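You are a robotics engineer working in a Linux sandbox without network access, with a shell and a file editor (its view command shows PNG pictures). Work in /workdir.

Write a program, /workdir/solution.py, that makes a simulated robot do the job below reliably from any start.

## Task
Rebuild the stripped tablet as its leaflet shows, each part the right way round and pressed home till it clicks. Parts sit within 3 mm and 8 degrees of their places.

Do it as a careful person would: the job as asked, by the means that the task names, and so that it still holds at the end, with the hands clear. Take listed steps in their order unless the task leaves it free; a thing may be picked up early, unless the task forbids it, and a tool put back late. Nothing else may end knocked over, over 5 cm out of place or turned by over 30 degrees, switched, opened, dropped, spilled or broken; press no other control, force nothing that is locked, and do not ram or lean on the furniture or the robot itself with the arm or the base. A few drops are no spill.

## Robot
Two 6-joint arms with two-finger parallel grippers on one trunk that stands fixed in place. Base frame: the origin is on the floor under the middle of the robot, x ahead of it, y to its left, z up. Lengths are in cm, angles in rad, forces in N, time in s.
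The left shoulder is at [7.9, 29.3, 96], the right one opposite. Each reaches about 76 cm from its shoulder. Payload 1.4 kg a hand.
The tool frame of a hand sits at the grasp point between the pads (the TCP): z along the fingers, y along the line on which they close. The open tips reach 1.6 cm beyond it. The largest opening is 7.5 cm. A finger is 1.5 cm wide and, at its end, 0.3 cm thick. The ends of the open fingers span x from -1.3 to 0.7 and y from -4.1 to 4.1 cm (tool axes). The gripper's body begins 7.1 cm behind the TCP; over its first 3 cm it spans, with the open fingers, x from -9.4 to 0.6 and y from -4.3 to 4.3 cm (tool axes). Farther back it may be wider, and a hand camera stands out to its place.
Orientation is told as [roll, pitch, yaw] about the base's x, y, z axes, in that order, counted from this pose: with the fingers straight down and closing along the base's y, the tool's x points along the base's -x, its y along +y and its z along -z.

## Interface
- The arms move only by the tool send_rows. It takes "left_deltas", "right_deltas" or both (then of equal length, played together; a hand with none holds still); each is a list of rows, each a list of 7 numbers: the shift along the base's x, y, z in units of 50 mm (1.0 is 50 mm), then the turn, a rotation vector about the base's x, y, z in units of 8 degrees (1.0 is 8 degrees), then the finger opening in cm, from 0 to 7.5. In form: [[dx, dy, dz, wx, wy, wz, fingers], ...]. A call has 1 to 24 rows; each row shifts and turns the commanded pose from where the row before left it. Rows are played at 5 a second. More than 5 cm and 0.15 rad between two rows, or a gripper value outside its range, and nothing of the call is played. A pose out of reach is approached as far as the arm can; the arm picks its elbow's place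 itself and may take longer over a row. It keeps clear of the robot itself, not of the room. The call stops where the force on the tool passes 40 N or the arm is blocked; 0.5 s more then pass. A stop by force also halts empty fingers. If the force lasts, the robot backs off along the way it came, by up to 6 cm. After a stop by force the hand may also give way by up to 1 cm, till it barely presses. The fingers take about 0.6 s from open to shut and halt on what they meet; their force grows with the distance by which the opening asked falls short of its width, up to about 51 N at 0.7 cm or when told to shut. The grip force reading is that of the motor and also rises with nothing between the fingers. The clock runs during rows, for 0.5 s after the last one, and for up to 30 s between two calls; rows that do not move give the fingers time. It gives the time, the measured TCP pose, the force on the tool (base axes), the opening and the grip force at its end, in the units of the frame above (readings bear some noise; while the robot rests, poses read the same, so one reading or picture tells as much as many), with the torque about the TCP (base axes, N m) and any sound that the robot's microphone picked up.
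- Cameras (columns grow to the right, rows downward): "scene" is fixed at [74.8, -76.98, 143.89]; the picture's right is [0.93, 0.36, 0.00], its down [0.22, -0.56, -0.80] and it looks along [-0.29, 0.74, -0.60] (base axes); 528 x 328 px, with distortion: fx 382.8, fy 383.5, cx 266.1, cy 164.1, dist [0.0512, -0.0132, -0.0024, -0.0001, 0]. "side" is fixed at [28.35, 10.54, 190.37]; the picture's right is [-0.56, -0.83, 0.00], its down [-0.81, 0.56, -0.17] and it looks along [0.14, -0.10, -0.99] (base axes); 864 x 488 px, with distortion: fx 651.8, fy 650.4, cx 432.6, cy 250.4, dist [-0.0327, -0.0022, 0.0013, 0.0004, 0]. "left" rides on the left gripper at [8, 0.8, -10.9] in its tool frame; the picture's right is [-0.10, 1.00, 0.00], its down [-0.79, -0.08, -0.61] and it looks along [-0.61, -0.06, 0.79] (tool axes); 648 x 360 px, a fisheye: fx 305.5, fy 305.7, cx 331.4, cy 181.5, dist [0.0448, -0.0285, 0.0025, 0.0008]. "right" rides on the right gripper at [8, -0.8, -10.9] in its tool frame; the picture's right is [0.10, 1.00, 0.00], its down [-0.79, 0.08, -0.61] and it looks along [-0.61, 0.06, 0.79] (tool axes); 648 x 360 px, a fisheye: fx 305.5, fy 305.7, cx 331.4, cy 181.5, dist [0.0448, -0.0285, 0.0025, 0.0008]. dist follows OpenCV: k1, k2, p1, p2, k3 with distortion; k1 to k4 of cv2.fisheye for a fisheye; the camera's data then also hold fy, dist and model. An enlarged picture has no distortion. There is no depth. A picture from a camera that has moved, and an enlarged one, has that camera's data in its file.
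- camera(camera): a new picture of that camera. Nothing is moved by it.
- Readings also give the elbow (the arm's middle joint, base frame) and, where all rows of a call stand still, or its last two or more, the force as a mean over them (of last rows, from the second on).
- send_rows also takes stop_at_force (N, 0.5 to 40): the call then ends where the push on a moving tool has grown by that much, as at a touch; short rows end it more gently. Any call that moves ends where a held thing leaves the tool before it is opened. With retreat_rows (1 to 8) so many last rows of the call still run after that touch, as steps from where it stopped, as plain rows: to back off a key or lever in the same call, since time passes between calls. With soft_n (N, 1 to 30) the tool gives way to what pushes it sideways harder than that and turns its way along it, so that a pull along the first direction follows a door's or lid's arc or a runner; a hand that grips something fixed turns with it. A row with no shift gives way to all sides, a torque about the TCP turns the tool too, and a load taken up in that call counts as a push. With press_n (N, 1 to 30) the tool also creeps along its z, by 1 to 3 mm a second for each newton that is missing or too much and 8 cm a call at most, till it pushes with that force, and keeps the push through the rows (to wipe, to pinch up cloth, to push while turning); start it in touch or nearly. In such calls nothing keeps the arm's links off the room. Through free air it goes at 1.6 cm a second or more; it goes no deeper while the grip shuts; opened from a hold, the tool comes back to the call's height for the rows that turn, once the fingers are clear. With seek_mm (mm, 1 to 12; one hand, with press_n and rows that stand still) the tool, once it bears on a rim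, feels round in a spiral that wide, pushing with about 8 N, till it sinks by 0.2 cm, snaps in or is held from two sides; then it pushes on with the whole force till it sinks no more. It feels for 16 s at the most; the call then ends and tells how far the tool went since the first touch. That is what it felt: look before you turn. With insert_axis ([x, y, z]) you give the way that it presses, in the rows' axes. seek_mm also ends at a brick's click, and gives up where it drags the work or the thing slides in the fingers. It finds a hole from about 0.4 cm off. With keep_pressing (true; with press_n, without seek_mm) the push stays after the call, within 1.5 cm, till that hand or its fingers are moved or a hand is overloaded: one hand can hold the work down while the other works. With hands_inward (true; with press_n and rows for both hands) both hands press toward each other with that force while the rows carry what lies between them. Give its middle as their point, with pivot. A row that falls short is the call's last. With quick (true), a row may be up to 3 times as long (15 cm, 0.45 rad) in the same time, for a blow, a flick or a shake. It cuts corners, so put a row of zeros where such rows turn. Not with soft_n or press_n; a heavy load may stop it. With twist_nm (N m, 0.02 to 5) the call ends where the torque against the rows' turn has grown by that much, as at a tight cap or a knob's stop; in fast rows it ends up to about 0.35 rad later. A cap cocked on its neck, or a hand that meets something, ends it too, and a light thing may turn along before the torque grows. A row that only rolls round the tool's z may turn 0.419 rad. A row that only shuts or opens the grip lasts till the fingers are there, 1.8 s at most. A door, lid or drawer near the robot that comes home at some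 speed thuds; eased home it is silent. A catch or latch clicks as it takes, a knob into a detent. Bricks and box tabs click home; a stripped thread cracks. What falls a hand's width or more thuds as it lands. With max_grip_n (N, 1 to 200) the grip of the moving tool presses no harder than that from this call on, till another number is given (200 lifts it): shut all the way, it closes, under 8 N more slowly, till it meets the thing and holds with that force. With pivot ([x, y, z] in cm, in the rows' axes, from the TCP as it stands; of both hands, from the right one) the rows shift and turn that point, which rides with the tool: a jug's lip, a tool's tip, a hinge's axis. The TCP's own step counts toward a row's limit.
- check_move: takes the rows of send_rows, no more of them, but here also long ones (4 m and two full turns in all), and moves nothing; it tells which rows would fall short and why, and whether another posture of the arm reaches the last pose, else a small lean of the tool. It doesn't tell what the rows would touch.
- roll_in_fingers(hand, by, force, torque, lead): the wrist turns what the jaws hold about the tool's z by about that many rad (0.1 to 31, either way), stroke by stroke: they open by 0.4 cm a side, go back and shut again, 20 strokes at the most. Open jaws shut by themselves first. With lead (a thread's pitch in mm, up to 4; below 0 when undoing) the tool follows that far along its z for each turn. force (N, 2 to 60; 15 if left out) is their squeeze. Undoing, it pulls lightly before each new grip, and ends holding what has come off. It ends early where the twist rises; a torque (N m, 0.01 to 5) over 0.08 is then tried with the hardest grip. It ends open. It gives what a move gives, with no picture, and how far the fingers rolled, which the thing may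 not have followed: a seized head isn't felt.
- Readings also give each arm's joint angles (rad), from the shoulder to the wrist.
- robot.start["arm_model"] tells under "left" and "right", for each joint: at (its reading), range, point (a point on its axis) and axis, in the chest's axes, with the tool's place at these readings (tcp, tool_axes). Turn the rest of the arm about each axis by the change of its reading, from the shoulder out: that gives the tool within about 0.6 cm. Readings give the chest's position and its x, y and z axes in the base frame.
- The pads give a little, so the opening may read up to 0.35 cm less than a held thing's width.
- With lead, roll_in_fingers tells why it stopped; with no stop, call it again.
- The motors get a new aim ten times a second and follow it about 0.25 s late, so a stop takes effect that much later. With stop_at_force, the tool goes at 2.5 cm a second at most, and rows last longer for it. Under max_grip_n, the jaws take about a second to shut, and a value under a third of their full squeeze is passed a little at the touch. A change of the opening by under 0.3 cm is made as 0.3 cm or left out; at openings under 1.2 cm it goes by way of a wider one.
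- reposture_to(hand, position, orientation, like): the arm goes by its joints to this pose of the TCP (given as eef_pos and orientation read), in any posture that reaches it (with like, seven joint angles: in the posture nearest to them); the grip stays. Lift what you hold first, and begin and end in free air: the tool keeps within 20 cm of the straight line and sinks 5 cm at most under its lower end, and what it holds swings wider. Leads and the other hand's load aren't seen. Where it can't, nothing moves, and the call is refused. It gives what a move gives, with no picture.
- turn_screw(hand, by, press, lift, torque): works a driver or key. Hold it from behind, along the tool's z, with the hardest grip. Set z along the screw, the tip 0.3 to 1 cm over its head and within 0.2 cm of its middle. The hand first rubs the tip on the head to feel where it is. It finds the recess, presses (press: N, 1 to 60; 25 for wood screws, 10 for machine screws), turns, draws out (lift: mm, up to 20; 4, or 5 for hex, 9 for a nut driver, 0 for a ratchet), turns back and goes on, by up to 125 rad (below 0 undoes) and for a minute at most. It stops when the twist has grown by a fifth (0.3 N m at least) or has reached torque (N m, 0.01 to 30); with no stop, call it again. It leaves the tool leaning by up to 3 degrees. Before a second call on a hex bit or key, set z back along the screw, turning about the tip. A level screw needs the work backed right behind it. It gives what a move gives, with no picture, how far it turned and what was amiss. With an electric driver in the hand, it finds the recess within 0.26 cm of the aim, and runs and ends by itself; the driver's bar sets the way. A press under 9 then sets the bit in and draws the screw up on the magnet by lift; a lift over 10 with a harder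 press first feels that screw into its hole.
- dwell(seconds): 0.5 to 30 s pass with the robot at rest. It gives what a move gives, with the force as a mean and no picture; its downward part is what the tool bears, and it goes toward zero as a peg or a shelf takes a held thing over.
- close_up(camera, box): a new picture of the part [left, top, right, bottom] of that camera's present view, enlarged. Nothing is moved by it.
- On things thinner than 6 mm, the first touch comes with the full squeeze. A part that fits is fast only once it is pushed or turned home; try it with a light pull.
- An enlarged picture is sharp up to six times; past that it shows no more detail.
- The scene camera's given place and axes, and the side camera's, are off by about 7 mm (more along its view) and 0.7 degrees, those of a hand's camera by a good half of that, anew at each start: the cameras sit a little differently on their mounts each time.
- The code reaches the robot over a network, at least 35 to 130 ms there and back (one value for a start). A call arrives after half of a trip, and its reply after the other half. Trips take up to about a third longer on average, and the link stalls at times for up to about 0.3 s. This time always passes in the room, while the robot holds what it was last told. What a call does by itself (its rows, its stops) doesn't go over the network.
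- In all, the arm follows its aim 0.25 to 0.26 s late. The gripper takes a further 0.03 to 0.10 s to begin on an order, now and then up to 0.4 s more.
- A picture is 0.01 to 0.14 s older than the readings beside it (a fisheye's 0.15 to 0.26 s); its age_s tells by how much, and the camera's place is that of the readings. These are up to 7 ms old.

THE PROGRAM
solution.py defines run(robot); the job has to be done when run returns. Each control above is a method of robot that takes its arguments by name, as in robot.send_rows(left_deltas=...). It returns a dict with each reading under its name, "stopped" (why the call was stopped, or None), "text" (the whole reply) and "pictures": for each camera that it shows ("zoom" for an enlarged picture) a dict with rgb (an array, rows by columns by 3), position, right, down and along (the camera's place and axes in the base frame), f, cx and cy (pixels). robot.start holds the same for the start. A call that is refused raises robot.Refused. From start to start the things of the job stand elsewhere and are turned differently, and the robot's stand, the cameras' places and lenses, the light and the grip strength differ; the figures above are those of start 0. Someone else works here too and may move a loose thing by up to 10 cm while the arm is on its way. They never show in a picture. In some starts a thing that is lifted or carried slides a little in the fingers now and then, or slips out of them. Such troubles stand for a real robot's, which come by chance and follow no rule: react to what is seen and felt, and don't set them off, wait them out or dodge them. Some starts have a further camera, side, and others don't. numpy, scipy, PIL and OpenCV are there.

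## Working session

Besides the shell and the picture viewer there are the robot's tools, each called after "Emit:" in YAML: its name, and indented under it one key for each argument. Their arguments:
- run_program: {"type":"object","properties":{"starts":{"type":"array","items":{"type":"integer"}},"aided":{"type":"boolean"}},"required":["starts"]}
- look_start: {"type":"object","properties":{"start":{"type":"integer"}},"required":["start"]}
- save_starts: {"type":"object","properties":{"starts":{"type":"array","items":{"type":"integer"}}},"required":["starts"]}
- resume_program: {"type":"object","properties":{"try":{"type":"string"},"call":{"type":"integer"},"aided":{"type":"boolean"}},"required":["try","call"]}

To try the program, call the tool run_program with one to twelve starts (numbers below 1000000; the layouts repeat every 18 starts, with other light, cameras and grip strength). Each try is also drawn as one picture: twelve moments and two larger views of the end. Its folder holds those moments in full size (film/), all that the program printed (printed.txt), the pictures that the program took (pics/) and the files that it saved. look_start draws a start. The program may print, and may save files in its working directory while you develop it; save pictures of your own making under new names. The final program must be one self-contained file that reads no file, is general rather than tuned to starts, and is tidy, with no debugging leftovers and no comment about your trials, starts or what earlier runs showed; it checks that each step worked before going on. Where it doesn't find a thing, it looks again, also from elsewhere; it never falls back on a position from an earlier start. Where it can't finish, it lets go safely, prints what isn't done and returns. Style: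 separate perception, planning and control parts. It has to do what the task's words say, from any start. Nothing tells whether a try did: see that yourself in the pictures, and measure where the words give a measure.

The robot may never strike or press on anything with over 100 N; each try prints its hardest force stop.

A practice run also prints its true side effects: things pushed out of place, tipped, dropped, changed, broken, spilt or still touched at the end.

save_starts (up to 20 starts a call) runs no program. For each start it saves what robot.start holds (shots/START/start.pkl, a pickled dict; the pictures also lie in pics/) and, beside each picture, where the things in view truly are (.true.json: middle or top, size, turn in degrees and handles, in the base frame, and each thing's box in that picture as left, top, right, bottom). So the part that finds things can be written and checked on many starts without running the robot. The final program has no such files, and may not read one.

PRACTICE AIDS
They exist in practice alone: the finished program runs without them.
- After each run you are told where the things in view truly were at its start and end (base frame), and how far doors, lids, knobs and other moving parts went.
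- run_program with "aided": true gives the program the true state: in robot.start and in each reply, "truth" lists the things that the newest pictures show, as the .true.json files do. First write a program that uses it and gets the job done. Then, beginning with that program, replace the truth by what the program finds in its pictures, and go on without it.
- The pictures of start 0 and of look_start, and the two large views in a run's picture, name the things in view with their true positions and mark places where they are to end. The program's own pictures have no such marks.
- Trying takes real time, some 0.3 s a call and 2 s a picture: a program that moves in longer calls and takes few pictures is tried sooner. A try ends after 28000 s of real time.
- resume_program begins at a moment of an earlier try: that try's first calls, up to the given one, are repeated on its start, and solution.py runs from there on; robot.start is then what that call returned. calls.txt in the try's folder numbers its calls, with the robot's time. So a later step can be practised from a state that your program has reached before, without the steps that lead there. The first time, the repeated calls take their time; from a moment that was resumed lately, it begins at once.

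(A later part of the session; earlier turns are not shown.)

```bash
cd /workdir && cat src/25_scene.py
```

```text
def spread(model):
    """The search's pixels per cm and step of yaw that suit a model's size."""
    density = np.clip(12 / np.sqrt(model.radius), 2.0, 12.0)
    return density, 2.2 / (model.radius * density)


def misfit(model, A, B):
    """How far a model's corners lie from each other at two poses, along B's x or y at the most."""
    return np.abs(apply(inv(B) @ A, model.corners) - model.corners)[:, :2].max()


class Thing:
    """A model at a pose in an anchor's frame; while a hand holds it, in that hand's frame."""

    def __init__(self, kind, anchor, local=np.eye(4), firm=True):
        self.kind, self.model = kind, MODELS[kind]
        self.anchor, self.local, self.holder = anchor, local, None
        self.grasped = None     # its pose in the hand when it was taken, or after it last slid
        self.firm = firm        # it lies level at a known height
        self.fixed = False      # it has clicked home
        self.lost = False       # it has to be looked for, starting where it was
        self.drags = 0

    @property
    def pose(self):
        return (self.holder.hand(self.anchor) if self.holder else self.anchor.pose) @ self.local

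    @property
    def riding(self):
        """Whether it lies firmly on the shell or the tray that carries its anchor."""
        return self.firm and not self.holder and self.local[2, 3] > -0.1

    def rest(self, anchor, T, firm):
        self.anchor, self.local, self.holder = anchor, inv(anchor.pose) @ T, None
        self.firm, self.lost = firm, False


class Scene:
    """Everything found so far, kept up to date from the hands' pictures."""

    def __init__(self):
        self.things, self.bases = [], {}
        self.mat = None         # the shell's pose as it was found

    def add(self, *arguments):
        self.things.append(Thing(*arguments))
        return self.things[-1]

    def add_base(self, name, T):
        """The shell, or a tray with the parts that belong on its pedestals."""
        self.bases[name] = self.add(name, Anchor(T))
        if name == "shell":
            self.mat = T
        for kind, x, y in TRAYS.get(name, []):
            if kind != "battery":
                self.add(kind, self.bases[name].anchor, flat(x, y, PEDESTAL))

    def move_anchor(self, anchor, T):
        """The shell or a tray has been moved with what rides on it; what lies beside it stays."""
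        T = levelled(T, anchor.pose[2, 3])
        for thing in self.things:
            if thing.anchor is anchor and not thing.riding and not thing.holder:
                thing.local = inv(T) @ thing.pose
        anchor.pose = T
        anchor.jolt(1.0)

    def first(self, kind):
        return next(thing for thing in self.things if thing.kind == kind)

    def nearest_anchor(self, T):
        def distance(base):
            return np.linalg.norm(np.maximum(np.abs((inv(base.pose) @ T)[:2, 3]) - base.model.size[:2] / 2, 0))
        return min(self.bases.values(), key=distance).anchor

    def lying(self, skip=()):
        return [t for t in self.things if not t.holder and not t.lost and t not in skip]

    def ground(self, points, skip=()):
        """The height of whatever is topmost at each point."""
        off_mat = (np.abs(apply(inv(self.mat), points)[:, :2] - MAT_MIDDLE) > MAT_HALF).any(1)
        heights = MAT_TOP - MAT_THICKNESS * off_mat
        for thing in self.lying(skip):
            T = thing.pose
            if np.linalg.norm(points[:, :2] - T[:2, 3], axis=1).min() < thing.model.radius + 0.5:
                local = apply(inv(T), points)
                heights = np.maximum(heights, points[:, 2] + thing.model.height(local) - local[:, 2])
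        return heights

    def under(self, model, T, skip=(), margin=0.0):
        """The ground's heights over a model's footprint, widened by a margin."""
        x, y = (np.linspace(-half, half, int(half / 0.2) + 3) for half in model.size[:2] / 2 + margin)
        return self.ground(apply(T, np.stack(np.broadcast_arrays(x[:, None], y, 0), -1).reshape(-1, 3)), skip)

    # -- looking

    def bodies(self, arm, camera, skip):
        """The known things but those to skip, in the camera's frame."""
        return [(t.model, inv(arm.mount) @ t.local if t.holder is arm else inv(camera) @ t.pose)
                for t in self.things if not t.lost and t not in skip]

    def sight(self, arm, picture, anchor, skip=(), reach=0.0, limit=2.5):
        """Tell the arm where it is from the things that ride on an anchor, searching for them
        within `reach` if need be. False if they don't show; a setback if they have moved by over `limit`."""
        members = [t for t in self.lying(skip) if t.anchor is anchor and t.riding]
        if not members:
            return False
        believed, doubt = arm.hand(anchor), arm.belief.doubt(arm.q, anchor)
        camera, pivot = believed @ arm.mount, flat(*believed[:3, 3])
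        group = [(t.model, inv(pivot) @ t.pose) for t in members]
        context = self.bodies(arm, camera, members)

        def guesses():
            yield inv(camera) @ pivot
            yaws = yaw_of(anchor.pose) + np.linspace(-0.32, 0.32, 9)
            for rise in (0, 1.2, -1.2, 2.4, -2.4)[:(reach > 0) * (5 if doubt[2] > 0.4 else 1)]:
                centre = anchor.pose[:3, 3] + (0, 0, rise)
                for _, T in search(picture, camera, [(t.model, t.local) for t in members], centre, reach, yaws, 3, count=2):
                    yield inv(camera) @ T @ inv(anchor.pose) @ pivot

        best = fit(picture, group, inv(camera) @ pivot, 2 * doubt, context, 0.1 if doubt[:3].max() < 0.15 else 0.5)
        if best.score < 0.8 and doubt[:3].max() < 0.15:
            best = max(best, fit(picture, group, inv(camera) @ pivot, 2 * doubt, context, 0.5), key=lambda r: r.score)
        if best.score < 0.75 and (best.count > 200 * best.score or doubt[0] > 0.8):
            loose = np.maximum(3 * doubt, (2, 2, 0.3, 0.015, 0.015, 0.1))
            for guess in guesses():
                rough = fit(picture, group, guess, loose, context, 1.4)
                result = fit(picture, group, guess, loose, context, 0.3, rough.pose)
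                if result.score > max(0.55, best.score + 0.08) and result.count > max(250, best.count):
                    best = result
                if best.score > 0.62:
                    break
        TRACE("sight", arm, picture, [(m, best.pose @ P) for m, P in group], context, best)  # DEV
        if best.score < 0.55 or best.count < 100 or best.score * best.count < 95:
            return False
        hand = pivot @ inv(best.pose) @ inv(arm.mount)
        jump = apart(hand, believed)
        LOG("   JUMP", unstep(inv(believed) @ hand), doubt) if jump > 3 * doubt[:2].max() else 0  # DEV
        if arm.belief.knows(anchor) and jump + 8 * abs(yaw_of(hand @ inv(believed))) > limit:
            self.move_anchor(anchor, believed @ inv(hand) @ anchor.pose)
            raise Setback("the shell or a tray has moved")
        if jump > 3 * doubt[:2].max():
            anchor.jolt(jump)
        arm.belief.note(arm.q, anchor, hand, 4 * best.covariance + np.diag(np.repeat([0.005, 0.0005], 3) ** 2))
        return True

    def measure(self, arm, picture, thing, expected, sigma, slack):
        """Fit a thing that is expected at a pose in its anchor's frame, or in the hand that
        holds it. The result's pose is in that same frame."""
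        camera = arm.camera(thing.anchor)
        frame = inv(arm.mount) if thing.holder is arm else inv(camera) @ thing.anchor.pose
        context = self.bodies(arm, camera, [thing])
        result = fit(picture, [(thing.model, np.eye(4))], frame @ expected, sigma, context, slack)
        TRACE("measure " + thing.kind, arm, picture, [(thing.model, result.pose)], context, result)  # DEV
        quality = result.score * min(1.0, result.count / 25, 3 * likeness(picture, thing.model, result.pose))
        return result._replace(pose=inv(frame) @ result.pose, score=quality)

    def hunt(self, picture, camera, thing, centre, reach):
        """Where a lost thing may be within reach of a place, the likeliest first, as (quality, pose)."""
        kind, model = thing.kind, thing.model
        density, stride = spread(model)
        period = SYMMETRY.get(kind, 2 * np.pi)
        yaws = np.linspace(0, period, int(period / stride) + 1, endpoint=False)
        group, found = [(model, np.eye(4))], []
        context = [(t.model, inv(camera) @ t.pose) for t in self.lying()]
        known = outlines(picture, context)
        middle = np.r_[centre[:2], MAT_TOP + 0.6]
        for _, rough in search(picture, camera, group, middle, reach, yaws, density, 8, False, known):
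            places = [at_height(rough, camera, z) for z in MAT_TOP + np.linspace(2, -MAT_THICKNESS, 23)]
            guess = next(T for T in places if T[2, 3] < np.percentile(self.under(model, T), 72) + 0.06)
            result = max((fit(picture, group, inv(camera) @ guess @ flat(0, 0, 0, flip), (1, 1, 0.25, 0.07, 0.07, 0.2), slack=2 / density)
                          for flip in (0, np.pi)[:1 + (period > 4)]), key=lambda r: r.score * r.count)
            uv = picture.project(apply(result.pose, model.points[~model.lower])).astype(int)
            shown = picture.shows(uv)
            novelty = 1 - known[tuple(uv[shown].T[::-1])].sum() / len(uv)
            quality = result.score * likeness(picture, model, result.pose) ** 0.3
            quality *= np.prod(np.minimum(1, (result.count / 40, 0.55 + novelty, 1.5 * shown.mean())))
            T = camera @ result.pose
            TRACE("hunt %s q=%.2f" % (kind, quality), None, picture, [(model, result.pose)], [], result) if quality > 0.3 else 0  # DEV
            twin = any(apart(t.pose, T) < max(2.0, 0.6 * model.radius) and t.kind == kind for t in self.lying())
            if quality > 0.4 and not twin and tilt_of(T) < 0.6:
                found.append((quality, T @ flat(0, 0, 0, period * np.round(wrap(yaw_of(thing.pose) - yaw_of(T)) / period))))
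        return sorted(found, key=lambda item: -item[0])
```

```bash
cd /workdir && cat src/30_kinematics.py src/35_planner.py
```

```text
# ============================================================================
# Planning
# ============================================================================

JOINTS = [0, 1, 3, 4, 5, 6]     # the six real joints among the seven readings
DOWN = np.diag([-1.0, 1.0, -1.0])   # the tool's axes with the fingers straight down
OPEN = 7.5                      # the fingers' widest opening
STIFFNESS = np.array([8000, 8000, 8000, 1000, 1000, 1000.0])    # of the joints, in N cm per radian
SIGHT_LINE = np.array([-0.41, 0, 0.91])     # through the middle of the close view, in the hand's axes


class Chain:
    """One arm: a turning base, three joints in its plane, and two at the wrist."""

    def __init__(self, start, side):
        model = start["arm_model"][side]
        chest = pose(start["chest position"], np.array(start["chest axes"]).T)
        self.limits = np.array(model["range"])[JOINTS]
        self.points = apply(chest, np.array(model["point"])[JOINTS])
        self.axes = unit(np.array(model["axis"])[JOINTS] @ chest[:3, :3].T)
        self.tool = chest @ pose(model["tcp"], Rotation.from_matrix(np.array(model["tool_axes"]).T).as_matrix())
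        self.tool, self.points, self.axes = self.frames(-np.array(model["at"])[JOINTS])
        self.wrist = np.array([self.points[5, 0], self.points[4, 1], self.points[4, 2]])

    def frames(self, q):
        """The tool's pose and every joint's point and axis at the angles q."""
        T, points, axes = np.eye(4), [], []
        for point, axis, angle in zip(self.points, self.axes, q):
            points.append(apply(T, point))
            axes.append(T[:3, :3] @ axis)
            R = turn(axis * angle)
            T = T @ pose(point - R @ point, R)
        return T @ self.tool, np.array(points), np.array(axes)

    def forward(self, q):
        return self.frames(q)[0]

    def jacobian(self, q):
        """Shift of the TCP and turn of the tool (base axes) per radian of each joint."""
        T, points, axes = self.frames(q)
        return np.vstack([np.cross(axes, T[:3, 3] - points).T, axes.T])

    def lever(self, q, point):
        """Shift of a point that rides with the tool, per radian of each joint."""
        _, points, axes = self.frames(q)
        return np.cross(axes, point - points).T

    def inverse(self, T):
        """Joint angles for a tool pose, and the room left to the nearest limit:
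        cm of stretch, or tenths of a radian at a joint. Below zero it is out of reach."""
        base, shoulder, elbow, forearm = self.points[:4]
        wrist = apply(T @ inv(self.tool), self.wrist)
        azimuth = np.arctan2(wrist[1] - base[1], wrist[0] - base[0])
        plane = turn((0, 0, -azimuth))
        z = plane @ T[:3, 2]
        lean = np.arctan2(z[0], z[2]) % (2 * np.pi)
        span = (plane @ (wrist - base) + base - shoulder
                - (self.wrist[2] - forearm[2]) * np.array([np.sin(lean), 0, np.cos(lean)]))[[0, 2]]
        upper, lower = (elbow - shoulder)[[0, 2]], (forearm - elbow)[[0, 2]]
        a, b, c = (np.linalg.norm(v) for v in (upper, lower, span))
        bend = np.arccos(np.clip((c * c - a * a - b * b) / (2 * a * b), -1, 1))
        q = np.zeros(6)
        q[0] = azimuth * self.axes[0, 2]
        q[1] = np.arctan2(*span) - np.arctan2(b * np.sin(bend), a + b * np.cos(bend))
        q[2] = bend - np.arctan2(*lower)
        q[3] = lean - q[1] - q[2]
        q[4] = np.arccos(np.clip(z[1] * self.tool[1, 2], -1, 1))
        R = turn((0, 0, azimuth)) @ turn((0, lean, 0)) @ turn(self.axes[4] * q[4])
        q[5] = rotvec(R.T @ T[:3, :3] @ self.tool[:3, :3].T) @ self.axes[5]
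        margins = np.minimum(q - self.limits[:, 0], self.limits[:, 1] - q)
        return q, min(a + b - c, 10 * margins.min())

    def solve(self, T):
        """Joint angles that match a pose within reach exactly."""
        q = self.inverse(T)[0]
        for _ in range(2):
            now = self.forward(q)
            error = np.r_[T[:3, 3] - now[:3, 3], rotvec(T[:3, :3] @ now[:3, :3].T)]
            q = q + np.clip(np.linalg.lstsq(self.jacobian(q), error, rcond=1e-5)[0], -0.01, 0.01)
        return q


def leaning(yaw, pitch, spin=0.0):
    """The hand's axes with the fingers leaning by `pitch` towards the direction `yaw`."""
    return turn((0, 0, yaw)) @ turn((0, -pitch, 0)) @ DOWN @ turn((0, 0, spin))


def self_clearance(tool):
    """How far the hand's camera stays from the robot's shoulders and platform."""
    x, y, z = apply(tool, CAMERA)
    return min(np.hypot(x - 6, abs(y) - 30) - 13, max(x - 20.5, z - 92))


Grip = namedtuple("Grip", "cost hand width")    # the hand's pose in the part's frame
Hold = namedtuple("Hold", "cost arm grip pose opening")     # a grip on a part at a pose
Poke = namedtuple("Poke", "cost arm hand tip")  # closed fingers; `tip` is their lowest point in the hand

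CAMERA = (8.0, 0, -10.9)        # in the tool's frame
FINGER_THICKNESS = 0.35
BULK = np.array([(x, side * y, z) for side in (-1, 1) for x, y, z in (
    (0.3, 4.3, -8.7), (-9.9, 4.3, -8.7), (2, 6.5, -12), (-6, 6.5, -12), (11.3, 2.5, -10.2), (11.3, 0.5, -10.2))])
BLADE = np.array([(x, 0, -depth) for depth in (0, 0.4, 1.0, 2.5)
                  for x in np.linspace(0, -FINGER_END - 1.02 * depth, 4)])


def grips(kind):
    """Every way of taking a part from above, the handiest first."""
    handling = HANDLING[kind]
    size = handling.size or MODELS[kind].size[:2]
    found = []
    for quarter, degrees in itertools.product(range(4), (0, 10, 20, 28, 34, 38, -10, -20, -30)):
        length, width = size[quarter % 2], size[1 - quarter % 2]
        if width > OPEN - 1:
            continue
        pitch, yaw = np.radians(degrees), quarter * np.pi / 2
        back = np.interp(degrees, (-30, -20, 0, 10, 20, 35), (0.9, 0.85, 0.5, 0.4, 0.25, 0.08))
        height = handling.tips + FINGER_END * max(0, -np.sin(pitch))
        for offset in (length / 2 - 1) * np.array((0, -0.5, 0.5, -1, 1) if length > 3.4 else (0,)):
            cost = np.interp(degrees, (-30, -10, 0, 10, 20, 28, 38), (4.0, 1.0, 0.1, 0, 0.4, 1.5, 6.0))
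            cost += 0.35 * abs(offset) + 0.5 * (width > length + 1)
            hand = pose(turn((0, 0, yaw)) @ (offset - back, 0, height), leaning(yaw, pitch))
            found.append(Grip(cost, hand, width))
    return sorted(found, key=lambda grip: grip.cost)


class Planner:
    """Chooses hands, grips and resting places by what they cost in reach and room."""

    HANDOVER = 4.0      # the cost of laying a part down on the way

    def __init__(self, scene, arms):
        self.scene, self.arms = scene, arms
        self.berth = None       # where the shell is to lie while it is worked on

    def stretch(self, point):
        """How far a point is from the nearer shoulder, as seen from above."""
        return min(np.linalg.norm(point[:2] - arm.chain.points[0, :2]) for arm in self.arms)

    def choose_berth(self):
        """Have the shell drawn nearer if its far seats are at the end of the arms' reach."""
        excess = self.stretch(apply(self.scene.mat, (0, 6, 0))) - 52
        self.berth = self.scene.mat @ flat(0, -min(excess, 9.0) if excess > 2 else 0)

    def on_berth(self, model, T):
        """Whether a model at a pose lies in the shell's way to its berth."""
        corners = apply(inv(self.berth) @ T, model.corners)[:, :2]
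        return ((corners.min(0) < (12.8, 8)) & (corners.max(0) > (-12.8, -9))).all()

    def stance(self, arm, hand, anchor, skip=()):
        """What it costs an arm to hold its hand at a pose; None if it can't."""
        if arm.chain.inverse(hand @ inv(HAND))[1] < -3:
            return None
        tool = arm.belief.tool(hand, anchor, 1)
        q, room = arm.chain.inverse(tool)
        if room < 0.55 or arm.chain.inverse(lifted(tool, 5))[1] < 0.3 or self_clearance(tool) < 0:
            return None
        bulk = apply(hand, BULK)
        if (bulk[:, 2] - self.scene.ground(bulk, skip)).min() < 0.35:
            return None
        return 1.2 * max(0, 2.5 - room) + 2 * max(0, abs(q[4] - np.pi / 2) - 0.6) + 0.15 * abs(q[5])

    def finger_room(self, thing, hand, width, floor):
        """How far each finger can stand off a part before it meets something that rises above its floor."""
        offsets = np.arange(0.06, 1.7, 0.12)
        points = np.array([BLADE + (0, side * (width / 2 + offset), 0) for offset in offsets for side in (-1, 1)])
        points = apply(hand, points.reshape(-1, 3))
        ground = self.scene.ground(points, [thing])
        depth = np.where(ground > floor + 0.03, ground - points[:, 2], 0).reshape(len(offsets), -1).max(1)
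        return np.r_[offsets[depth > 0.1], 1.8][0] - 0.06 - FINGER_THICKNESS

    def hold(self, arm, thing, grip, T, anchor, picking):
        """The hold of a grip on a thing at the pose T; None if the arm can't get there."""
        cost = self.stance(arm, T @ grip.hand, anchor, [thing])
        if cost is None:
            return None
        room = self.finger_room(thing, T @ grip.hand, grip.width, T[2, 3])
        gap = np.clip(room - 0.2, 0.3, 1.0) if picking else 0.25
        cost += 2 * max(0, (0.9 if picking else 0.6) - room) + 25 * max(0, (0.35 if picking else 0.2) - room)
        return Hold(cost, arm, grip, T, min(OPEN, grip.width + 2 * gap))

    def holds(self, thing, T, anchor, picking, options=None):
        options = options or itertools.product(self.arms, grips(thing.kind))
        return [h for h in (self.hold(arm, thing, grip, T, anchor, picking) for arm, grip in options) if h]

    def landing(self, thing, start, goal, anchor):
        """The best hold with which a grip ends at the goal. A part that is out of
        level reach is put down on its near edge and let fall flat."""
        options = []
        for roll in (0, 0.05, 0.1, 0.15, 0.2, 0.25, 0.3, 0.36):
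            drop = start.grip.width * np.sin(roll)
            for side in (-1, 1) if roll else (1,):
                across = unit(start.grip.hand[:3, 1] * (1, 1, 0)) * side
                edge = pose(-across * start.grip.width / 2)
                T = goal @ edge @ pose(rot=turn(np.cross(across, (0, 0, roll)))) @ inv(edge)
                end = self.hold(start.arm, thing, start.grip, T, anchor, False)
                if end:
                    options.append(end._replace(cost=end.cost + 6 * drop + 12 * roll))
            if options and (not roll or len(options) > 2) or thing.kind != "main board":
                break
        return min(options, key=lambda h: h.cost, default=None)

    def resting_places(self, thing, off_shell):
        """Level, free places to lay a thing down for a while, with their anchors."""
        shell, model, places = self.scene.bases["shell"], thing.model, []
        if thing.kind == "cover":
            for name, yaw in itertools.product(TRAYS, np.radians(np.arange(0, 360, 30))):
                tray = self.scene.bases[name]
                T = tray.pose @ flat(0, 0, 0, yaw)
                places.append((levelled(T, self.scene.under(model, T, [thing]).max() - 0.7), tray.anchor))
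            return places
        spots = [(x, y) for x in range(-24, 25, 4) for y in (-12.5, 12.5)]
        spots += [(x, y) for x in (-21, -17, 17, 21) for y in (-8, -4, 0, 4)]
        spots += [] if off_shell else [(x, -1.2) for x in (-4, 0, 4)]
        pending = apart(shell.pose, self.berth) > 2.5
        for (x, y), yaw in itertools.product(spots, np.radians(np.arange(0, 360, 45))):
            T = (self.berth if pending and off_shell else shell.pose) @ flat(x, y, 0, yaw)
            heights = self.scene.under(model, T, [thing], 0.7)
            if np.ptp(heights) < 0.05 and heights.min() > MAT_TOP - 0.05 and not (off_shell and heights.max() > MAT_TOP):
                places.append((levelled(T, heights.max()), self.scene.nearest_anchor(T)))
        return places

    def route(self, thing, goal, held=None, aside=False):
        """The next leg of a thing's way to the goal as (hold at its start, hold at its end,
        the end's anchor, whether that is the goal); None if no hand can take it."""
        shell = self.scene.bases["shell"].anchor
        starts = [held] if held else self.holds(thing, thing.pose, thing.anchor, True)
        starts = sorted((s._replace(cost=s.cost + s.grip.cost) for s in starts), key=lambda h: h.cost)
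        best, bound = None, np.inf
        for start in () if aside else starts:
            end = self.landing(thing, start, goal, shell) if start.cost < bound else None
            if end and start.cost + end.cost < bound:
                best, bound = (start, end, shell, True), start.cost + end.cost
        if not starts or bound < starts[0].cost + self.HANDOVER + 2:
            return best
        lasts = [self.landing(thing, Hold(0, arm, grip, None, None), goal, shell)
                 for arm, grip in itertools.product(self.arms, grips(thing.kind))]
        lasts = sorted((h._replace(cost=h.cost + h.grip.cost) for h in lasts if h), key=lambda h: h.cost)
        for T, anchor in self.resting_places(thing, aside or thing.kind == "battery"):
            if not held and apart(T, thing.pose) < 3 and abs(wrap(yaw_of(T) - yaw_of(thing.pose))) < 0.4:
                continue
            onward = self.cheapest(thing, lasts, T, anchor, True, 20)
            rest = onward[0] if onward else 25 + 4 * abs(wrap(yaw_of(T) - yaw_of(goal))) + 0.2 * T[0, 3]
            rest += self.HANDOVER + 0.03 * apart(T, goal)
            first = self.cheapest(thing, starts, T, anchor, False, bound - rest)
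            if first:
                best, bound = (*first[1:], anchor, False), first[0] + rest
        return best

    def cheapest(self, thing, holds, T, anchor, picking, bound):
        """Of holds sorted by cost, the one whose grip also does best at T, as (cost, it, its hold at T)."""
        best = None
        for hold in holds:
            if hold.cost >= bound:
                break
            other = self.hold(hold.arm, thing, hold.grip, T, anchor, picking)
            if other and hold.cost + other.cost < bound:
                bound = hold.cost + other.cost
                best = bound, hold, other
        return best

    def poke(self, thing, point, force, prefer=None, shift=(0, 0, 0)):
        """The best way to put closed fingers on a point of a thing, push down and then
        move by a shift; None if there is none."""
        options = []
        for arm, degrees, swing, spin in itertools.product(
                self.arms, (0, 10, 20, 28, 34, 40, 46, 52), (0, -0.4, 0.4), np.radians(np.arange(-90, 91, 30))):
            outward = point - arm.chain.points[0]
            R = leaning(np.arctan2(outward[1], outward[0]) + swing, np.radians(degrees), spin)
            ends = np.array([(x, y, 0) for x in (0, -FINGER_END) for y in (-0.33, 0.33)])
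            tip = np.average(ends, 0, np.exp(-ends @ R[2] / 0.05))
            hand = pose(point - R @ tip, R)
            cost = (degrees / 20) ** 2 + abs(swing) + 0.4 * abs(spin) + 0.04 * np.hypot(*outward[:2])
            options.append(Poke(cost + 1.5 * (arm is not prefer), arm, hand, tip))
        best = None
        for option in sorted(options, key=lambda o: o.cost):
            if best and option.cost >= best.cost:
                break
            cost = self.stance(option.arm, option.hand, thing.anchor)
            if cost is None or any(shift) and self.stance(option.arm, pose(shift) @ option.hand, thing.anchor) is None:
                continue
            chain = option.arm.chain
            q = chain.inverse(option.arm.belief.tool(option.hand, thing.anchor, 1))[0]
            aim = chain.forward(q - force * chain.lever(q, point)[2] / STIFFNESS)
            blade = apply(option.hand, np.vstack([BLADE + (0, y, 0) for y in (-0.5, 0.5)]))
            cost += option.cost + 10 * max(0, (self.scene.ground(blade, [thing]) - blade[:, 2]).max() + 0.05)
            cost += max(0, -self_clearance(aim)) + 5 * max(0, -chain.inverse(aim)[1])
            if best is None or cost < best.cost:
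                best = option._replace(cost=cost)
        return best

    def haul(self, thing):
        """The slide over free ground after which a thing is easiest to take, as (cost, shift)."""
        model, options = thing.model, [(np.inf, None)]
        floor = self.scene.under(model, thing.pose, [thing]).max()
        for angle in np.radians(np.arange(0, 360, 20)):
            for distance in np.arange(1.5, 16, 1.5):
                shift = distance * np.array([np.cos(angle), np.sin(angle), 0])
                T = pose(shift) @ thing.pose
                heights = self.scene.under(model, T, [thing], 0.2 * min(distance - 1.5, 2))
                if heights.max() > floor + 0.05 or heights.min() < min(floor, MAT_TOP) - 0.05 and shift[0] > -1 or T[0, 3] < self.berth[0, 3] - 4:
                    break
                T = levelled(T, np.percentile(heights, 72))
                starts = self.holds(thing, T, thing.anchor, True) if distance > 2 else []
                cost = min((h.cost + h.grip.cost for h in starts), default=0.5 * self.stretch(T[:3, 3]) - 10)
                options.append((cost + 0.25 * distance + 2 * max(0, floor - T[2, 3]), shift))
        return min(options, key=lambda option: option[0])

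    def post(self, eye):
        """A hand pose beside the shell from which it sees in under a cover that the other hand holds."""
        shell, side, options = self.scene.bases["shell"], np.sign(eye.chain.points[0, 1]), []
        for swing, degrees, distance in itertools.product((0.55, 0.3, 0, -0.3), (26, 18, 32), (36, 42)):
            R = leaning(yaw_of(shell.pose) + (swing if side > 0 else np.pi - swing), np.radians(degrees))
            hand = pose(apply(shell.pose, (-4 * side, 0, 0)) - R @ (eye.mount[:3, 3] + distance * SIGHT_LINE), R)
            cost = self.stance(eye, hand, shell.anchor)
            if cost is not None:
                options.append((cost - 2 * abs(swing) + abs(degrees - 26) / 8 + distance / 6, hand))
        if not options:
            raise Setback("nowhere to look from")
        return min(options, key=lambda option: option[0])[1]

    def vantage(self, point, anchor, distance, arms=None):
        """An arm and a hand pose from which a point shows in the middle of the close view."""
        best = None
        for arm, degrees, yaw, extra in itertools.product(
                arms or self.arms, (0, -12, 12, 24, 33), np.radians(np.arange(-120, 121, 20)), (0, 6, 12, 18, 26, 36)):
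            cost = (degrees / 14) ** 2 + extra / 5
            cost += 0.02 * np.linalg.norm(point[:2] - arm.chain.points[0, :2]) + 0.5 * arm.parked
            if best and cost >= best[0]:
                continue
            R = leaning(yaw, np.radians(degrees))
            hand = pose(point - R @ (arm.mount[:3, 3] + (distance + extra) * SIGHT_LINE), R)
            stance = self.stance(arm, hand, anchor)
            if stance is not None and (best is None or cost + stance < best[0]):
                best = cost + stance, arm, hand
        return best and best[1:]
```

```bash
cd /workdir && cat src/40_arm.py
```

```text
# ============================================================================
# Control
# ============================================================================

PLAY = np.array([0.010, 0.028, 0.015, 0.019, 0.019, 0.014])     # how far a sliding joint trails its aim
BACKLASH = np.array([0.0027, 0, 0, 0, 0, 0])                    # how far a link may stay behind its motor
SHOULDER = np.eye(6)[1]                                         # the joint that raises and lowers the arm
CLOSE_VIEW = [200, 10, 460, 200]                                # the fingertips and what lies round them


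class Arm:
    """One arm, steered joint by joint so that each joint's friction can be made up for."""

    def __init__(self, robot, side):
        self.robot, self.side = robot, side
        self.chain = Chain(robot.start, side)
        self.belief = Belief(self.chain)
        self.q = None
        self.read(robot.start)
        self.command, self.aim, self.opening = self.tool, self.q, OPEN
        self.told_mount = inv(self.tool) @ Picture(robot.start["pictures"][side]).told
        self.mount = inv(HAND) @ self.told_mount
        self.play = np.array([PLAY, PLAY])      # going up, going down
        self.parked, self.clicks, self.pops = False, 0, 0

    # -- readings

    def read(self, reply):
        """Joint angles, sharpened by the finer reading of the tool's pose."""
        q, position, angles, self.width = (np.array(reply[f"{self.side}_{name}"], float)
                                           for name in ("joint angles", "eef_pos", "orientation", "width"))
        q, R = q[JOINTS], Rotation.from_euler("xyz", angles).as_matrix() @ DOWN
        now, scale = self.chain.forward(q), np.repeat([0.1, 1.0], 3)
        error = np.r_[position - now[:3, 3], rotvec(R @ now[:3, :3].T)] * scale
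        J = self.chain.jacobian(q) * scale[:, None]
        self.update(q + np.linalg.solve(J.T @ J + np.eye(6), J.T @ error))

    def update(self, q):
        self.q = q if self.q is None else np.clip(self.q, q - BACKLASH, q + BACKLASH)
        self.tool = self.chain.forward(self.q)

    def hand(self, anchor):
        return self.belief.hand(self.q, anchor)

    def camera(self, anchor):
        return self.hand(anchor) @ self.mount

    def picture(self, view=CLOSE_VIEW):
        picture = Picture(self.robot.close_up(camera=self.side, box=view)["pictures"]["zoom"])
        self.update(self.chain.solve(picture.told @ inv(self.told_mount)))
        hide_hand(picture, self.mount, self.width)
        return picture

    def lever(self, anchor, point):
        """Shift of a point (in the hand's frame) per radian of each joint."""
        wrist = apply(inv(self.chain.tool @ HAND), self.chain.wrist)
        reach = self.hand(anchor)[:3, :3] @ (point - wrist)
        return self.chain.lever(self.q, apply(self.tool @ HAND, wrist) + reach)

    # -- raw motion

    def play_rows(self, rows, **options):
        """Returns what cut the rows short, if anything did."""
        try:
            reply = self.robot.send_rows(**{f"{self.side}_deltas": rows}, **options)
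        except self.robot.Refused as refusal:
            return str(refusal)
        self.read(reply)
        lines = reply["text"].splitlines()
        sounds = [line for line in lines if line.startswith("heard")]
        self.clicks += sum("snap" in sound or "click" in sound for sound in sounds)
        self.pops += sum("pop" in sound for sound in sounds)
        [LOG("   HEARD", line) for line in lines if "heard" in line]  # DEV
        return reply["stopped"] or next((line for line in lines if "out of reach" in line), None)

    def send(self, aims, **options):
        """Play joint aims, one a row."""
        rows, stride = [], 2.95 if options.get("quick") else 0.98
        for aim in aims:
            T = self.chain.forward(aim)
            shift, spin = T[:3, 3] - self.command[:3, 3], rotvec(T[:3, :3] @ self.command[:3, :3].T)
            count = int(max(np.linalg.norm(shift) / 5, np.linalg.norm(spin) / 0.15) / stride) + 1
            rows += [(np.r_[shift / 5, np.degrees(spin) / 8] / count).tolist() + [self.opening]] * count
            self.command = T
        self.aim = aims[-1]
        before = self.q  # DEV
        for first in range(0, len(rows), 24):
            trouble = self.play_rows(rows[first:first + 24], **options)
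            if trouble:
                self.recover()
                raise Setback(trouble)
        MOTION(self, before, aims)  # DEV

    def recover(self):
        """After a stop the command is lost: draw back and set it anew."""
        for _ in range(3):
            outward = (self.tool[:3, 3] - self.chain.points[0]) * (1, 1, 0)
            away = unit(unit(outward) * np.clip((38 - np.linalg.norm(outward)) / 25, -0.6, 0.6) + (0, 0, 1))
            self.play_rows([[*(0.25 * away).tolist(), 0, 0, 0, self.opening]] * 4)
            if self.reposture(pose(away) @ self.tool):
                return
        self.command = self.tool

    def reposture(self, T):
        """Go to a tool pose in one swing; this also tells where the command stands."""
        angles = Rotation.from_matrix(T[:3, :3] @ DOWN).as_euler("xyz")
        try:
            reply = self.robot.reposture_to(hand=self.side, position=T[:3, 3].tolist(), orientation=angles.tolist(),
                                            like=np.insert(self.q, 2, 0).tolist())
        except self.robot.Refused:
            return False
        self.read(reply)
        self.aim = self.chain.solve(T)
        self.command = self.chain.forward(self.aim)
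        return not reply["stopped"]

    def synchronise(self):
        """Set the command anew: hard pushes and the other arm's stops shift it unannounced."""
        self.reposture(self.chain.forward(self.rest()))

    def fingers(self, opening, **options):
        """Open or shut the fingers, in a row of their own so that it lasts till they are there."""
        if np.abs(self.rest() - self.aim).max() > 0.003:
            self.relax()
        self.opening = float(np.clip(opening, 0, OPEN))
        self.send([self.aim], **options)

    # -- motion that makes up for friction

    def lead(self, direction):
        """How far the aim must run ahead of joints that are to move that way, or to stay."""
        return np.where(direction > 0, self.play[0], np.where(direction < 0, -self.play[1], (self.play[0] - self.play[1]) / 2))

    def rest(self):
        """The aim at which no joint is urged either way."""
        return self.q + self.lead(np.zeros(6))

    def follow(self, path, load=None):
        """Move through joint angles, one a row, and come to rest at the last.
        `load` is added to the aims; without one the move also measures the friction."""
        path = np.array([self.q, *path])
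        direction, aims, run = np.zeros(6), [], np.zeros(6)
        for k in range(1, len(path)):
            ahead = path[min(k + 2, len(path) - 1)] - path[k - 1]
            turning = np.where(np.abs(ahead) > 0.003, np.sign(ahead), direction)
            run = np.where(turning == direction, run, 0) + np.abs(path[k] - path[k - 1])
            direction = turning
            aims.append(path[k] + self.lead(direction) + (0 if load is None else load))
        self.send(aims + aims[-1:])
        if load is None:
            self.learn(direction * (run > 0.015))

    def learn(self, direction):
        """Take note of how far the joints that have just slid freely stay behind their aims."""
        lag = np.clip((self.aim - self.q) * direction, 0.2 * PLAY, 2.5 * PLAY)
        for row, way in enumerate((1, -1)):
            self.play[row] += np.where(direction == way, 0.35 * (lag - self.play[row]), 0)

    def line(self, start, end, pace):
        """Joint angles from start to end, eased, with the tool's height changing evenly
        and its camera clear of the robot."""
        A, B = self.chain.forward(start), self.chain.forward(end)
        length = max(np.linalg.norm(B[:3, 3] - A[:3, 3]) / pace, np.abs(end - start).max() / 0.11)
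        path = []
        for share in np.linspace(0, 1, int(1.25 * length) + 3)[1:-1]:
            share = 0.5 * share + 0.25 * (1 - np.cos(np.pi * share))
            T = self.chain.forward(start + share * (end - start))
            T[2, 3] = A[2, 3] + share * (B[2, 3] - A[2, 3])
            T[:2, 3] += unit(T[:2, 3] - self.chain.points[0, :2]) * max(0, -1 - self_clearance(T))
            path.append(self.chain.inverse(T)[0])
        return path + [end]

    def glide(self, goal, pace=1.5, load=None):
        self.follow(self.line(self.q, goal, pace), load)

    def travel(self, above, goal):
        """Straight up to one posture and across to another."""
        rise = self.line(self.q, above, 2.0) if np.abs(above - self.q).max() > 0.004 else []
        self.follow(rise + self.line(above, goal, 4.0))

    def nudge(self, steps):
        """Turn stuck wrist joints by a few milliradians with short pulses."""
        if np.abs(steps).max() > 0.024:
            steps = steps * (np.abs(steps) > 0.008)
            return self.follow([self.q + steps / 2, self.q + steps])
        way, count = np.sign(steps) * (np.abs(steps) > 0.0008), int(np.abs(steps).max() / 0.008) + 1
        self.send([self.q + self.lead(way) + way * (0.007 + 2.8 * np.abs(steps) / count), self.rest()] * count)

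    def sink(self, depth, touching=False):
        """Lower the tool (or raise it) by the shoulder alone, while friction holds the other joints.
        Unless it may be touching something, it goes on till it has got there."""
        rate = -self.chain.jacobian(self.q)[2, 1]
        goal, way = self.q[1] + depth / rate, np.sign(depth / rate) * SHOULDER
        for _ in range(1 if touching else 4):
            start, run = self.q + self.lead(way), (goal - self.q[1]) * SHOULDER
            start += way * max(0, way @ (self.aim - start))
            before, count = self.q, int(abs(run[1] * rate) / 0.35) + 2
            self.send([start + run * min(1, k / count) for k in range(1, count + 2)])
            if not touching and way @ (self.q - before) > 0.004:
                self.learn(way)
            if (goal - self.q[1]) * way[1] * abs(rate) < 0.12 + 0.15 * abs(depth):
                break
        self.relax()

    def relax(self):
        """Take the urge off the joints, so that none slips on later."""
        self.send([self.rest()])

    def ramp(self, aim, count):
        self.send([self.aim + (aim - self.aim) * min(1, k / count) for k in range(1, count + 2)])
```

```bash
cd /workdir && cat src/50_skills.py
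```

```text
Tolerance = namedtuple("Tolerance", "along across height tilt yaw")     # across is the way the fingers close
WIDE_VIEW = [150, 0, 510, 220]
PARKING = 26, 48, 96            # x, distance from the middle, z


class Skills:
    """What the hands can do with a thing, each under the eye of their cameras."""

    def __init__(self, robot):
        self.scene = Scene()
        self.arms = [Arm(robot, side) for side in ("left", "right")]
        self.planner = Planner(self.scene, self.arms)

    @property
    def shell(self):
        return self.scene.bases["shell"].anchor

    def other(self, arm):
        return self.arms[arm is self.arms[0]]

    # -- getting about

    def park(self, arm):
        x, y, z = PARKING
        y *= np.sign(arm.chain.points[0, 1])
        arm.synchronise()
        above = lifted(arm.tool, np.clip(86 - arm.tool[2, 3], 0, 8))
        arm.travel(arm.chain.solve(above), arm.chain.solve(pose((x, y, z), leaning(np.sign(y) * 0.7, 0))))
        arm.parked = True

    def go(self, arm, hand, anchor, opening, load=0.0, alone=True):
        """Take the hand to a pose, low over whatever is on the way; `load` hangs below the fingertips."""
        if alone and not self.other(arm).parked:
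            self.park(self.other(arm))
        arm.synchronise()
        if abs(opening - arm.opening) > 0.3 and arm.hand(anchor)[2, 3] < MAT_TOP + 1.6:
            arm.sink(arm.hand(anchor)[2, 3] - MAT_TOP - 2.0)
        arm.opening = opening
        here, arm.parked = arm.hand(anchor), False
        if apart(here, hand) > 2.5 or np.linalg.norm(rotvec(inv(here) @ hand)) > 0.3:
            way = np.linspace(here[:2, 3], hand[:2, 3], 12)
            tops = [t.pose[2, 3] + t.model.high[2] for t in self.scene.lying()
                    if np.linalg.norm(way - t.pose[:2, 3], axis=1).min() < 16]
            height = max(tops + [MAT_TOP + 1.2]) + 2.6 + load
            ends = [lifted(T, max(0, height - T[2, 3])) for T in (here, hand)]
            arm.travel(*(arm.belief.joints(T, anchor) for T in ends))
            if hand[2, 3] > height - 0.3:
                return
        elif hand[2, 3] > here[2, 3] + 1:
            return arm.travel(*(arm.belief.joints(T, anchor) for T in (lifted(here, hand[2, 3] - here[2, 3]), hand)))
        self.glide(arm, hand, anchor)

    def glide(self, arm, hand, anchor):
        tool = arm.belief.tool(hand, anchor)
        if arm.chain.inverse(tool)[1] < 0.15:
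            raise Setback("out of reach")
        arm.glide(arm.chain.solve(tool))

    def servo(self, arm, anchor, look, target, point, tolerance, hover=0.0, tries=14):
        """Look and step till a point of the hand (in its own frame) is where target() wants it.
        With `hover` it ends that much higher, on the arc along which the shoulder will lower it."""
        gain, last = np.ones(6), np.zeros(6)
        for count in range(tries + 1):
            look()
            tool = arm.belief.tool(target(), anchor, q=arm.q)
            if arm.chain.inverse(tool)[1] < 0.15:
                raise Setback("out of reach")
            goal, lever = arm.chain.solve(tool), arm.lever(anchor, point)
            spin = arm.chain.jacobian(arm.q)[3:]
            if np.linalg.norm(np.r_[lever[:2], 8 * spin] @ (goal - arm.q)) > (2.8 if hover else 1.2):
                raise Setback("the work is not where it was")
            across = unit(arm.tool[:3, 1] * (1, 1, 0))
            weights = np.vstack([np.cross(across, (0, 0, 1)) @ lever / tolerance.along, across @ lever / tolerance.across,
                                 spin[:2] / tolerance.tilt, spin[2] / tolerance.yaw])
            if hover:
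                weights -= np.outer(weights[:, 1], lever[2] / lever[2, 1])
            error, excess = weights @ (goal - arm.q), lever[2] @ (arm.q - goal) - hover
            LOG("      servo", (error * (tolerance.along, tolerance.across, tolerance.tilt, tolerance.tilt, tolerance.yaw)).round(3), "z %.2f" % excess, "|e| %.1f" % np.linalg.norm(error))  # DEV
            level = abs(excess) < tolerance.height * (1 + 0.04 * count)
            if np.linalg.norm(error) < 1.2 + 0.05 * count and level or count == tries:
                return
            steps, wrist = np.zeros(6), weights[:, 3:]
            steps[3:] = np.linalg.solve(wrist.T @ wrist + 100 * np.eye(3), wrist.T @ error)
            if np.linalg.norm(error - weights @ steps) > 0.9 + 0.04 * count or abs(excess) > 1.5:
                goal[1] += hover / lever[2, 1]
                arm.glide(goal)
                gain, last = np.ones(6), np.zeros(6)
            elif not level:
                arm.sink(excess)
            else:
                stuck = (steps * last > 0) & (np.abs(steps) > 0.6 * np.abs(last))
                gain, last = np.where(stuck, np.minimum(1.6 * gain, 3.0), 1.0), steps
                arm.nudge(steps + np.clip((gain - 1) * steps, -0.005, 0.005))

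    # -- looking

    def observe(self, arm, thing, reach=3.0):
        """Take a picture and update where a lying thing is, and the hand with it."""
        picture = arm.picture()
        level = self.scene.sight(arm, picture, thing.anchor, [thing], reach) and thing.firm
        height, tilt = (0.03, 0.006) if level else (0.3, 0.04)
        best = None
        for slack, spin in ((0.35, 0.1), (1.2, 0.3)):
            result = self.scene.measure(arm, picture, thing, thing.local, (slack, slack, height, tilt, tilt, spin), slack)
            best = result if best is None or result.score > best.score else best
            if best.score > 0.7:
                break
        if best.score < 0.6:
            thing.lost = True
            found = self.scene.hunt(picture, arm.camera(thing.anchor), thing, thing.pose[:3, 3], 4.0)
            if found and found[0][0] > max(0.5, best.score + 0.05):
                return thing.rest(thing.anchor, found[0][1], False)
            if best.score < 0.45:
                raise Setback(f"the {thing.kind} is not where it was")
        thing.local, thing.lost = levelled(best.pose, thing.local[2, 3]) if level else best.pose, False

    def inspect(self, arm, thing):
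        """Take a picture and update where the hand is, and a held thing in it."""
        self.check_grip(arm, thing)
        picture = arm.picture()
        self.scene.sight(arm, picture, thing.anchor, reach=4.0 * (thing.kind != "cover"))
        result = self.scene.measure(arm, picture, thing, thing.grasped, (0.08, 0.08, 0.02, 0.02, 0.02, 0.04), 0.2)
        if result.score < 0.6 or misfit(thing.model, result.pose, thing.grasped) > 0.12:
            loose = self.scene.measure(arm, picture, thing, thing.grasped, (0.5, 0.5, 0.15, 0.15, 0.15, 0.1), 0.9)
            if loose.score > max(0.45, result.score + 0.03):
                LOG("   SLID", unstep(inv(thing.grasped) @ loose.pose))  # DEV
                result, thing.grasped = loose, loose.pose
        if result.score > 0.45:
            thing.local = result.pose

    def watch(self, arm, thing):
        """Update where the cover is, which hides the shell from the hand above it, by the other hand's view."""
        eye = self.other(arm)
        if eye.parked:
            self.go(eye, self.planner.post(eye), self.shell, OPEN, alone=False)
            eye.relax()
        picture = eye.picture()
        self.scene.sight(eye, picture, self.shell, reach=3.0)
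        expected = inv(self.shell.pose) @ thing.pose
        result = max((self.scene.measure(eye, picture, thing, expected, (1, 1, 0.5, 0.05, 0.05, 0.05), slack)
                      for slack in (0.4, 1.5)), key=lambda r: r.score)
        if result.score < 0.4:
            raise Setback(f"the {thing.kind} does not show")
        if thing.holder:
            noise = np.diag(np.repeat([0.01, 0.001], 3) ** 2)
            arm.belief.note(arm.q, self.shell, self.shell.pose @ result.pose @ inv(thing.local), noise)
        else:
            thing.local = result.pose
        LOG("   watch", unstep(result.pose), TRUTH(thing))  # DEV

    def check_grip(self, arm, thing):
        if arm.width < min(HANDLING[thing.kind].size or thing.model.size[:2]) - 0.55:
            thing.rest(thing.anchor, levelled(thing.pose, MAT_TOP), False)
            thing.lost = True
            raise Setback(f"the {thing.kind} is not in the fingers")

    def look_at(self, point, anchor, distance, view=CLOSE_VIEW, **choice):
        """Take a hand to where it sees a point. Returns the arm, its picture and whether the anchor showed."""
        vantage = self.planner.vantage(point, anchor, distance, **choice)
        if vantage is None:
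            raise Setback("nowhere to look from")
        arm, hand = vantage
        self.go(arm, hand, anchor, OPEN)
        picture = arm.picture(view)
        return arm, picture, self.scene.sight(arm, picture, anchor, reach=11.0)

    # -- handling

    def pick(self, hold, thing):
        """Close the fingers on a thing, and find how it sits in them."""
        arm, grip, anchor = hold.arm, hold.grip, thing.anchor
        hover, gap = thing.model.high[2] - HANDLING[thing.kind].tips + 0.5, (hold.opening - grip.width) / 2
        middle = np.array([-FINGER_END / 2, 0, 0])

        def target():
            return thing.pose @ grip.hand

        def look():
            self.observe(arm, thing)

        self.go(arm, lifted(target(), hover + 3), anchor, hold.opening)
        self.observe(arm, thing, 11.0)
        if misfit(thing.model, thing.pose, hold.pose) > 2.0:
            raise Setback(f"the {thing.kind} has moved")
        self.glide(arm, lifted(target(), hover), anchor)
        tilt = min(0.06, 0.15 / grip.width)
        self.servo(arm, anchor, look, target, middle, Tolerance(0.2, min(0.2, 0.4 * gap), 0.3, tilt, 0.04), hover)
        excess = arm.hand(anchor)[2, 3] - target()[2, 3]
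        if thing.model.high[2] < 0.45 and np.median(self.scene.under(thing.model, thing.pose, [thing], 0.5)[:8]) > thing.pose[2, 3] - 0.3:
            arm.sink(excess + 0.35, True)     # a thin part on flat ground is taken with the tips on that ground
        else:
            arm.sink(excess)
            self.servo(arm, anchor, look, lambda: lifted(target(), -0.09), middle,
                       Tolerance(0.35, 0.25, 0.2, 2 * tilt, 0.08), tries=5)
        self.close(arm, thing, hold)
        arm.sink(-0.9)
        self.check_grip(arm, thing)

    def close(self, arm, thing, hold):
        arm.fingers(0, max_grip_n=40 if thing.kind == "cover" else 22)
        try:
            if abs(arm.width - hold.grip.width + 0.1) > 0.4:
                raise Setback(f"the fingers missed the {thing.kind}")
            hand = arm.hand(thing.anchor)
            across = unit(hand[:3, 1] * (1, 1, 0))
            centred = pose(across * (across @ (hand[:3, 3] - thing.pose[:3, 3]))) @ thing.pose
            thing.rest(thing.anchor, centred, thing.firm)
            self.observe(arm, thing)
        except Setback:
            arm.fingers(hold.opening)
            arm.sink(-1.5)
            raise
        thing.local = thing.grasped = inv(arm.hand(thing.anchor)) @ thing.pose
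        thing.holder = arm
        LOG("   closed w %.2f" % arm.width, "tips at", inv(thing.local)[:3, 3])  # DEV

    def place(self, hold, thing, anchor, allowed, watched=False):
        """Put a held thing down at the hold's pose, with no corner farther off than allowed."""
        arm, model = hold.arm, thing.model
        thing.anchor, floor = anchor, apply(hold.pose, model.corners)[:, 2].min()
        tips = apply(hold.pose @ inv(thing.local), np.vstack([BLADE[:4] + (0, side * (arm.width / 2 + 0.2), 0) for side in (-1, 1)]))
        drop = np.clip((self.scene.ground(tips) - tips[:, 2]).max(), 0, 0.5)    # the fingertips land first by so much
        goal, hover = lifted(hold.pose, drop), 0.5 + 0.03 * model.radius
        tolerance = Tolerance(0.45 * allowed, 0.45 * allowed, 0.22, min(0.05, max(0.2, 0.4 * allowed) / model.radius),
                              0.4 * allowed / model.radius)

        def target():
            return goal @ inv(thing.local)

        def gap():
            return apply(thing.pose, model.corners)[:, 2].min() - floor - drop

        def look():
            self.watch(arm, thing) if watched else self.inspect(arm, thing)

        if watched:
            self.inspect(arm, thing)
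        self.go(arm, lifted(target(), hover + 2.5 + 2 * watched), anchor, 0.0, max(0, HANDLING[thing.kind].tips) + 0.2 + 0.05 * model.radius)
        look()
        self.glide(arm, lifted(target(), hover), anchor)
        for attempt in range(5):
            self.servo(arm, anchor, look, target, thing.local[:3, 3], tolerance, hover)
            for _ in range(3):
                arm.sink(gap() + 0.13 + 1.5 * arm.belief.doubt(arm.q, anchor)[2], True)
                look()
                LOG("   landed", unstep(inv(goal) @ thing.pose), "gap %.2f drop %.2f" % (gap(), drop))  # DEV
                if gap() < 0.13:
                    break
            if misfit(model, thing.pose, goal) < allowed * (1 + 0.1 * attempt):
                break
            if attempt < 4:
                arm.sink(gap() - hover)
        T = levelled(thing.pose, floor)
        arm.fingers(hold.opening)
        thing.rest(anchor, T, thing.kind != "cover")
        anchor.jolt(0.1)
        arm.sink(HANDLING[thing.kind].tips - model.high[2] - 0.9)
        self.watch(arm, thing) if watched else self.observe(arm, thing)
        LOG("   lies", unstep(inv(levelled(goal, floor)) @ thing.pose))  # DEV
        return arm

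    def touch(self, poke, thing, point, look, precision):
        """Set closed fingers lightly on a point of a thing."""
        arm, anchor = poke.arm, thing.anchor
        offset = pose(-point()) @ poke.hand

        def target():
            return pose(point()) @ offset

        near = apart(arm.hand(anchor), target()) < 2.5
        if near:
            arm.fingers(0)
        self.go(arm, lifted(target(), 0.8 if near else 3.0), anchor, 0.0)
        if not near:
            look()
            self.glide(arm, lifted(target(), 0.8), anchor)
        self.servo(arm, anchor, look, target, poke.tip, Tolerance(precision, precision, 0.45, 0.1, 0.2), 0.8)
        arm.sink(arm.hand(anchor)[2, 3] - target()[2, 3] + 0.35, True)
        return -arm.lever(anchor, poke.tip)[2] / STIFFNESS      # the aim's offset for each newton downwards

    def press(self, thing, spot, forces, prefer):
        """Push a thing down at a spot in short, ever firmer strokes till it clicks."""
        def point():
            return apply(thing.pose, (*spot, thing.model.height(np.array([spot], float))[0]))

        def look():
            self.scene.sight(poke.arm, poke.arm.picture(), thing.anchor, reach=3.0)

        poke = self.planner.poke(thing, point(), max(forces), prefer)
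        if poke is None:
            raise Setback(f"the {thing.kind} is out of reach")
        arm, clicks = poke.arm, poke.arm.clicks
        newton = self.touch(poke, thing, point, look, min(0.3, 0.15 * thing.model.size[:2].min()))
        base = arm.q + arm.lead(SHOULDER)
        arm.ramp(base + 5 * newton, 2)
        for force in forces:
            if arm.clicks > clicks:
                break
            aims = [base + share * newton for share in (0.5 * force, force, force, force, 0.5 * force, 5)]
            arm.send(aims, quick=True)
            LOG("   pushed", force, "lag %.1f" % np.linalg.norm(arm.chain.forward(aims[1])[:3, 3] - arm.tool[:3, 3]), "tip", apply(inv(thing.pose) @ arm.hand(thing.anchor), poke.tip))  # DEV
        arm.ramp(arm.rest(), 2)
        arm.sink(-1.2)
        thing.anchor.jolt(0.4)
        return arm

    def slide(self, thing, spots, shift, force, look):
        """Move a thing along under a fingertip, set on the handiest of some spots.
        Returns the arm and how far the fingertip went."""
        spots = np.c_[spots, thing.model.height(np.array(spots, float))]
        pokes = [(self.planner.poke(thing, apply(thing.pose, spot), force, shift=shift), spot) for spot in spots]
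        if not any(poke for poke, _ in pokes):
            raise Setback(f"the {thing.kind} is out of reach")
        poke, spot = min(pokes, key=lambda item: item[0].cost if item[0] else np.inf)
        arm, anchor = poke.arm, thing.anchor
        LOG("   slide", thing.kind, arm.side, "spot", spot, "shift", shift, "pitch %.0f" % np.degrees(tilt_of(poke.hand @ pose(rot=DOWN))))  # DEV
        newton = self.touch(poke, thing, lambda: apply(thing.pose, spot), lambda: look(arm), 0.35)
        start = arm.hand(anchor)
        goal = arm.belief.joints(pose(shift) @ start, anchor)
        drag = 0.5 * unit(shift) @ arm.lever(anchor, poke.tip) / STIFFNESS      # against the friction on the ground
        arm.ramp(arm.q + arm.lead(SHOULDER) + force * newton, 3)
        arm.glide(goal, 0.6, force * (newton + drag))
        for _ in range(3):
            went = (apply(arm.hand(anchor), poke.tip) - apply(start, poke.tip))
            LOG("   went", went, "hand turned", rotvec(arm.hand(anchor)[:3, :3] @ start[:3, :3].T), "lag", arm.aim - arm.q)  # DEV
            if np.linalg.norm(shift - went) < 0.8:
                break
            arm.ramp(arm.aim + goal - arm.q, 4)
        went = (apply(arm.hand(anchor), poke.tip) - apply(start, poke.tip)) * (1, 1, 0)
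        arm.ramp(arm.rest(), 2)
        arm.sink(-2.0)
        return arm, went

    def drag(self, thing, shift):
        """Slide a loose thing to where it can be taken."""
        spots = np.array(list(itertools.product((-1, 0, 1), repeat=2))) * np.maximum(thing.model.size[:2] / 2 - 1.3, 0)
        arm, went = self.slide(thing, np.unique(spots, axis=0), shift, 6, lambda arm: self.observe(arm, thing))
        thing.rest(thing.anchor, pose(went) @ thing.pose, False)
        thing.drags += 1
        self.observe(arm, thing)
        LOG("   dragged to", thing.pose[:3, 3], "yaw %.0f tilt %.0f" % (np.degrees(yaw_of(thing.pose)), np.degrees(tilt_of(thing.pose))))  # DEV
```

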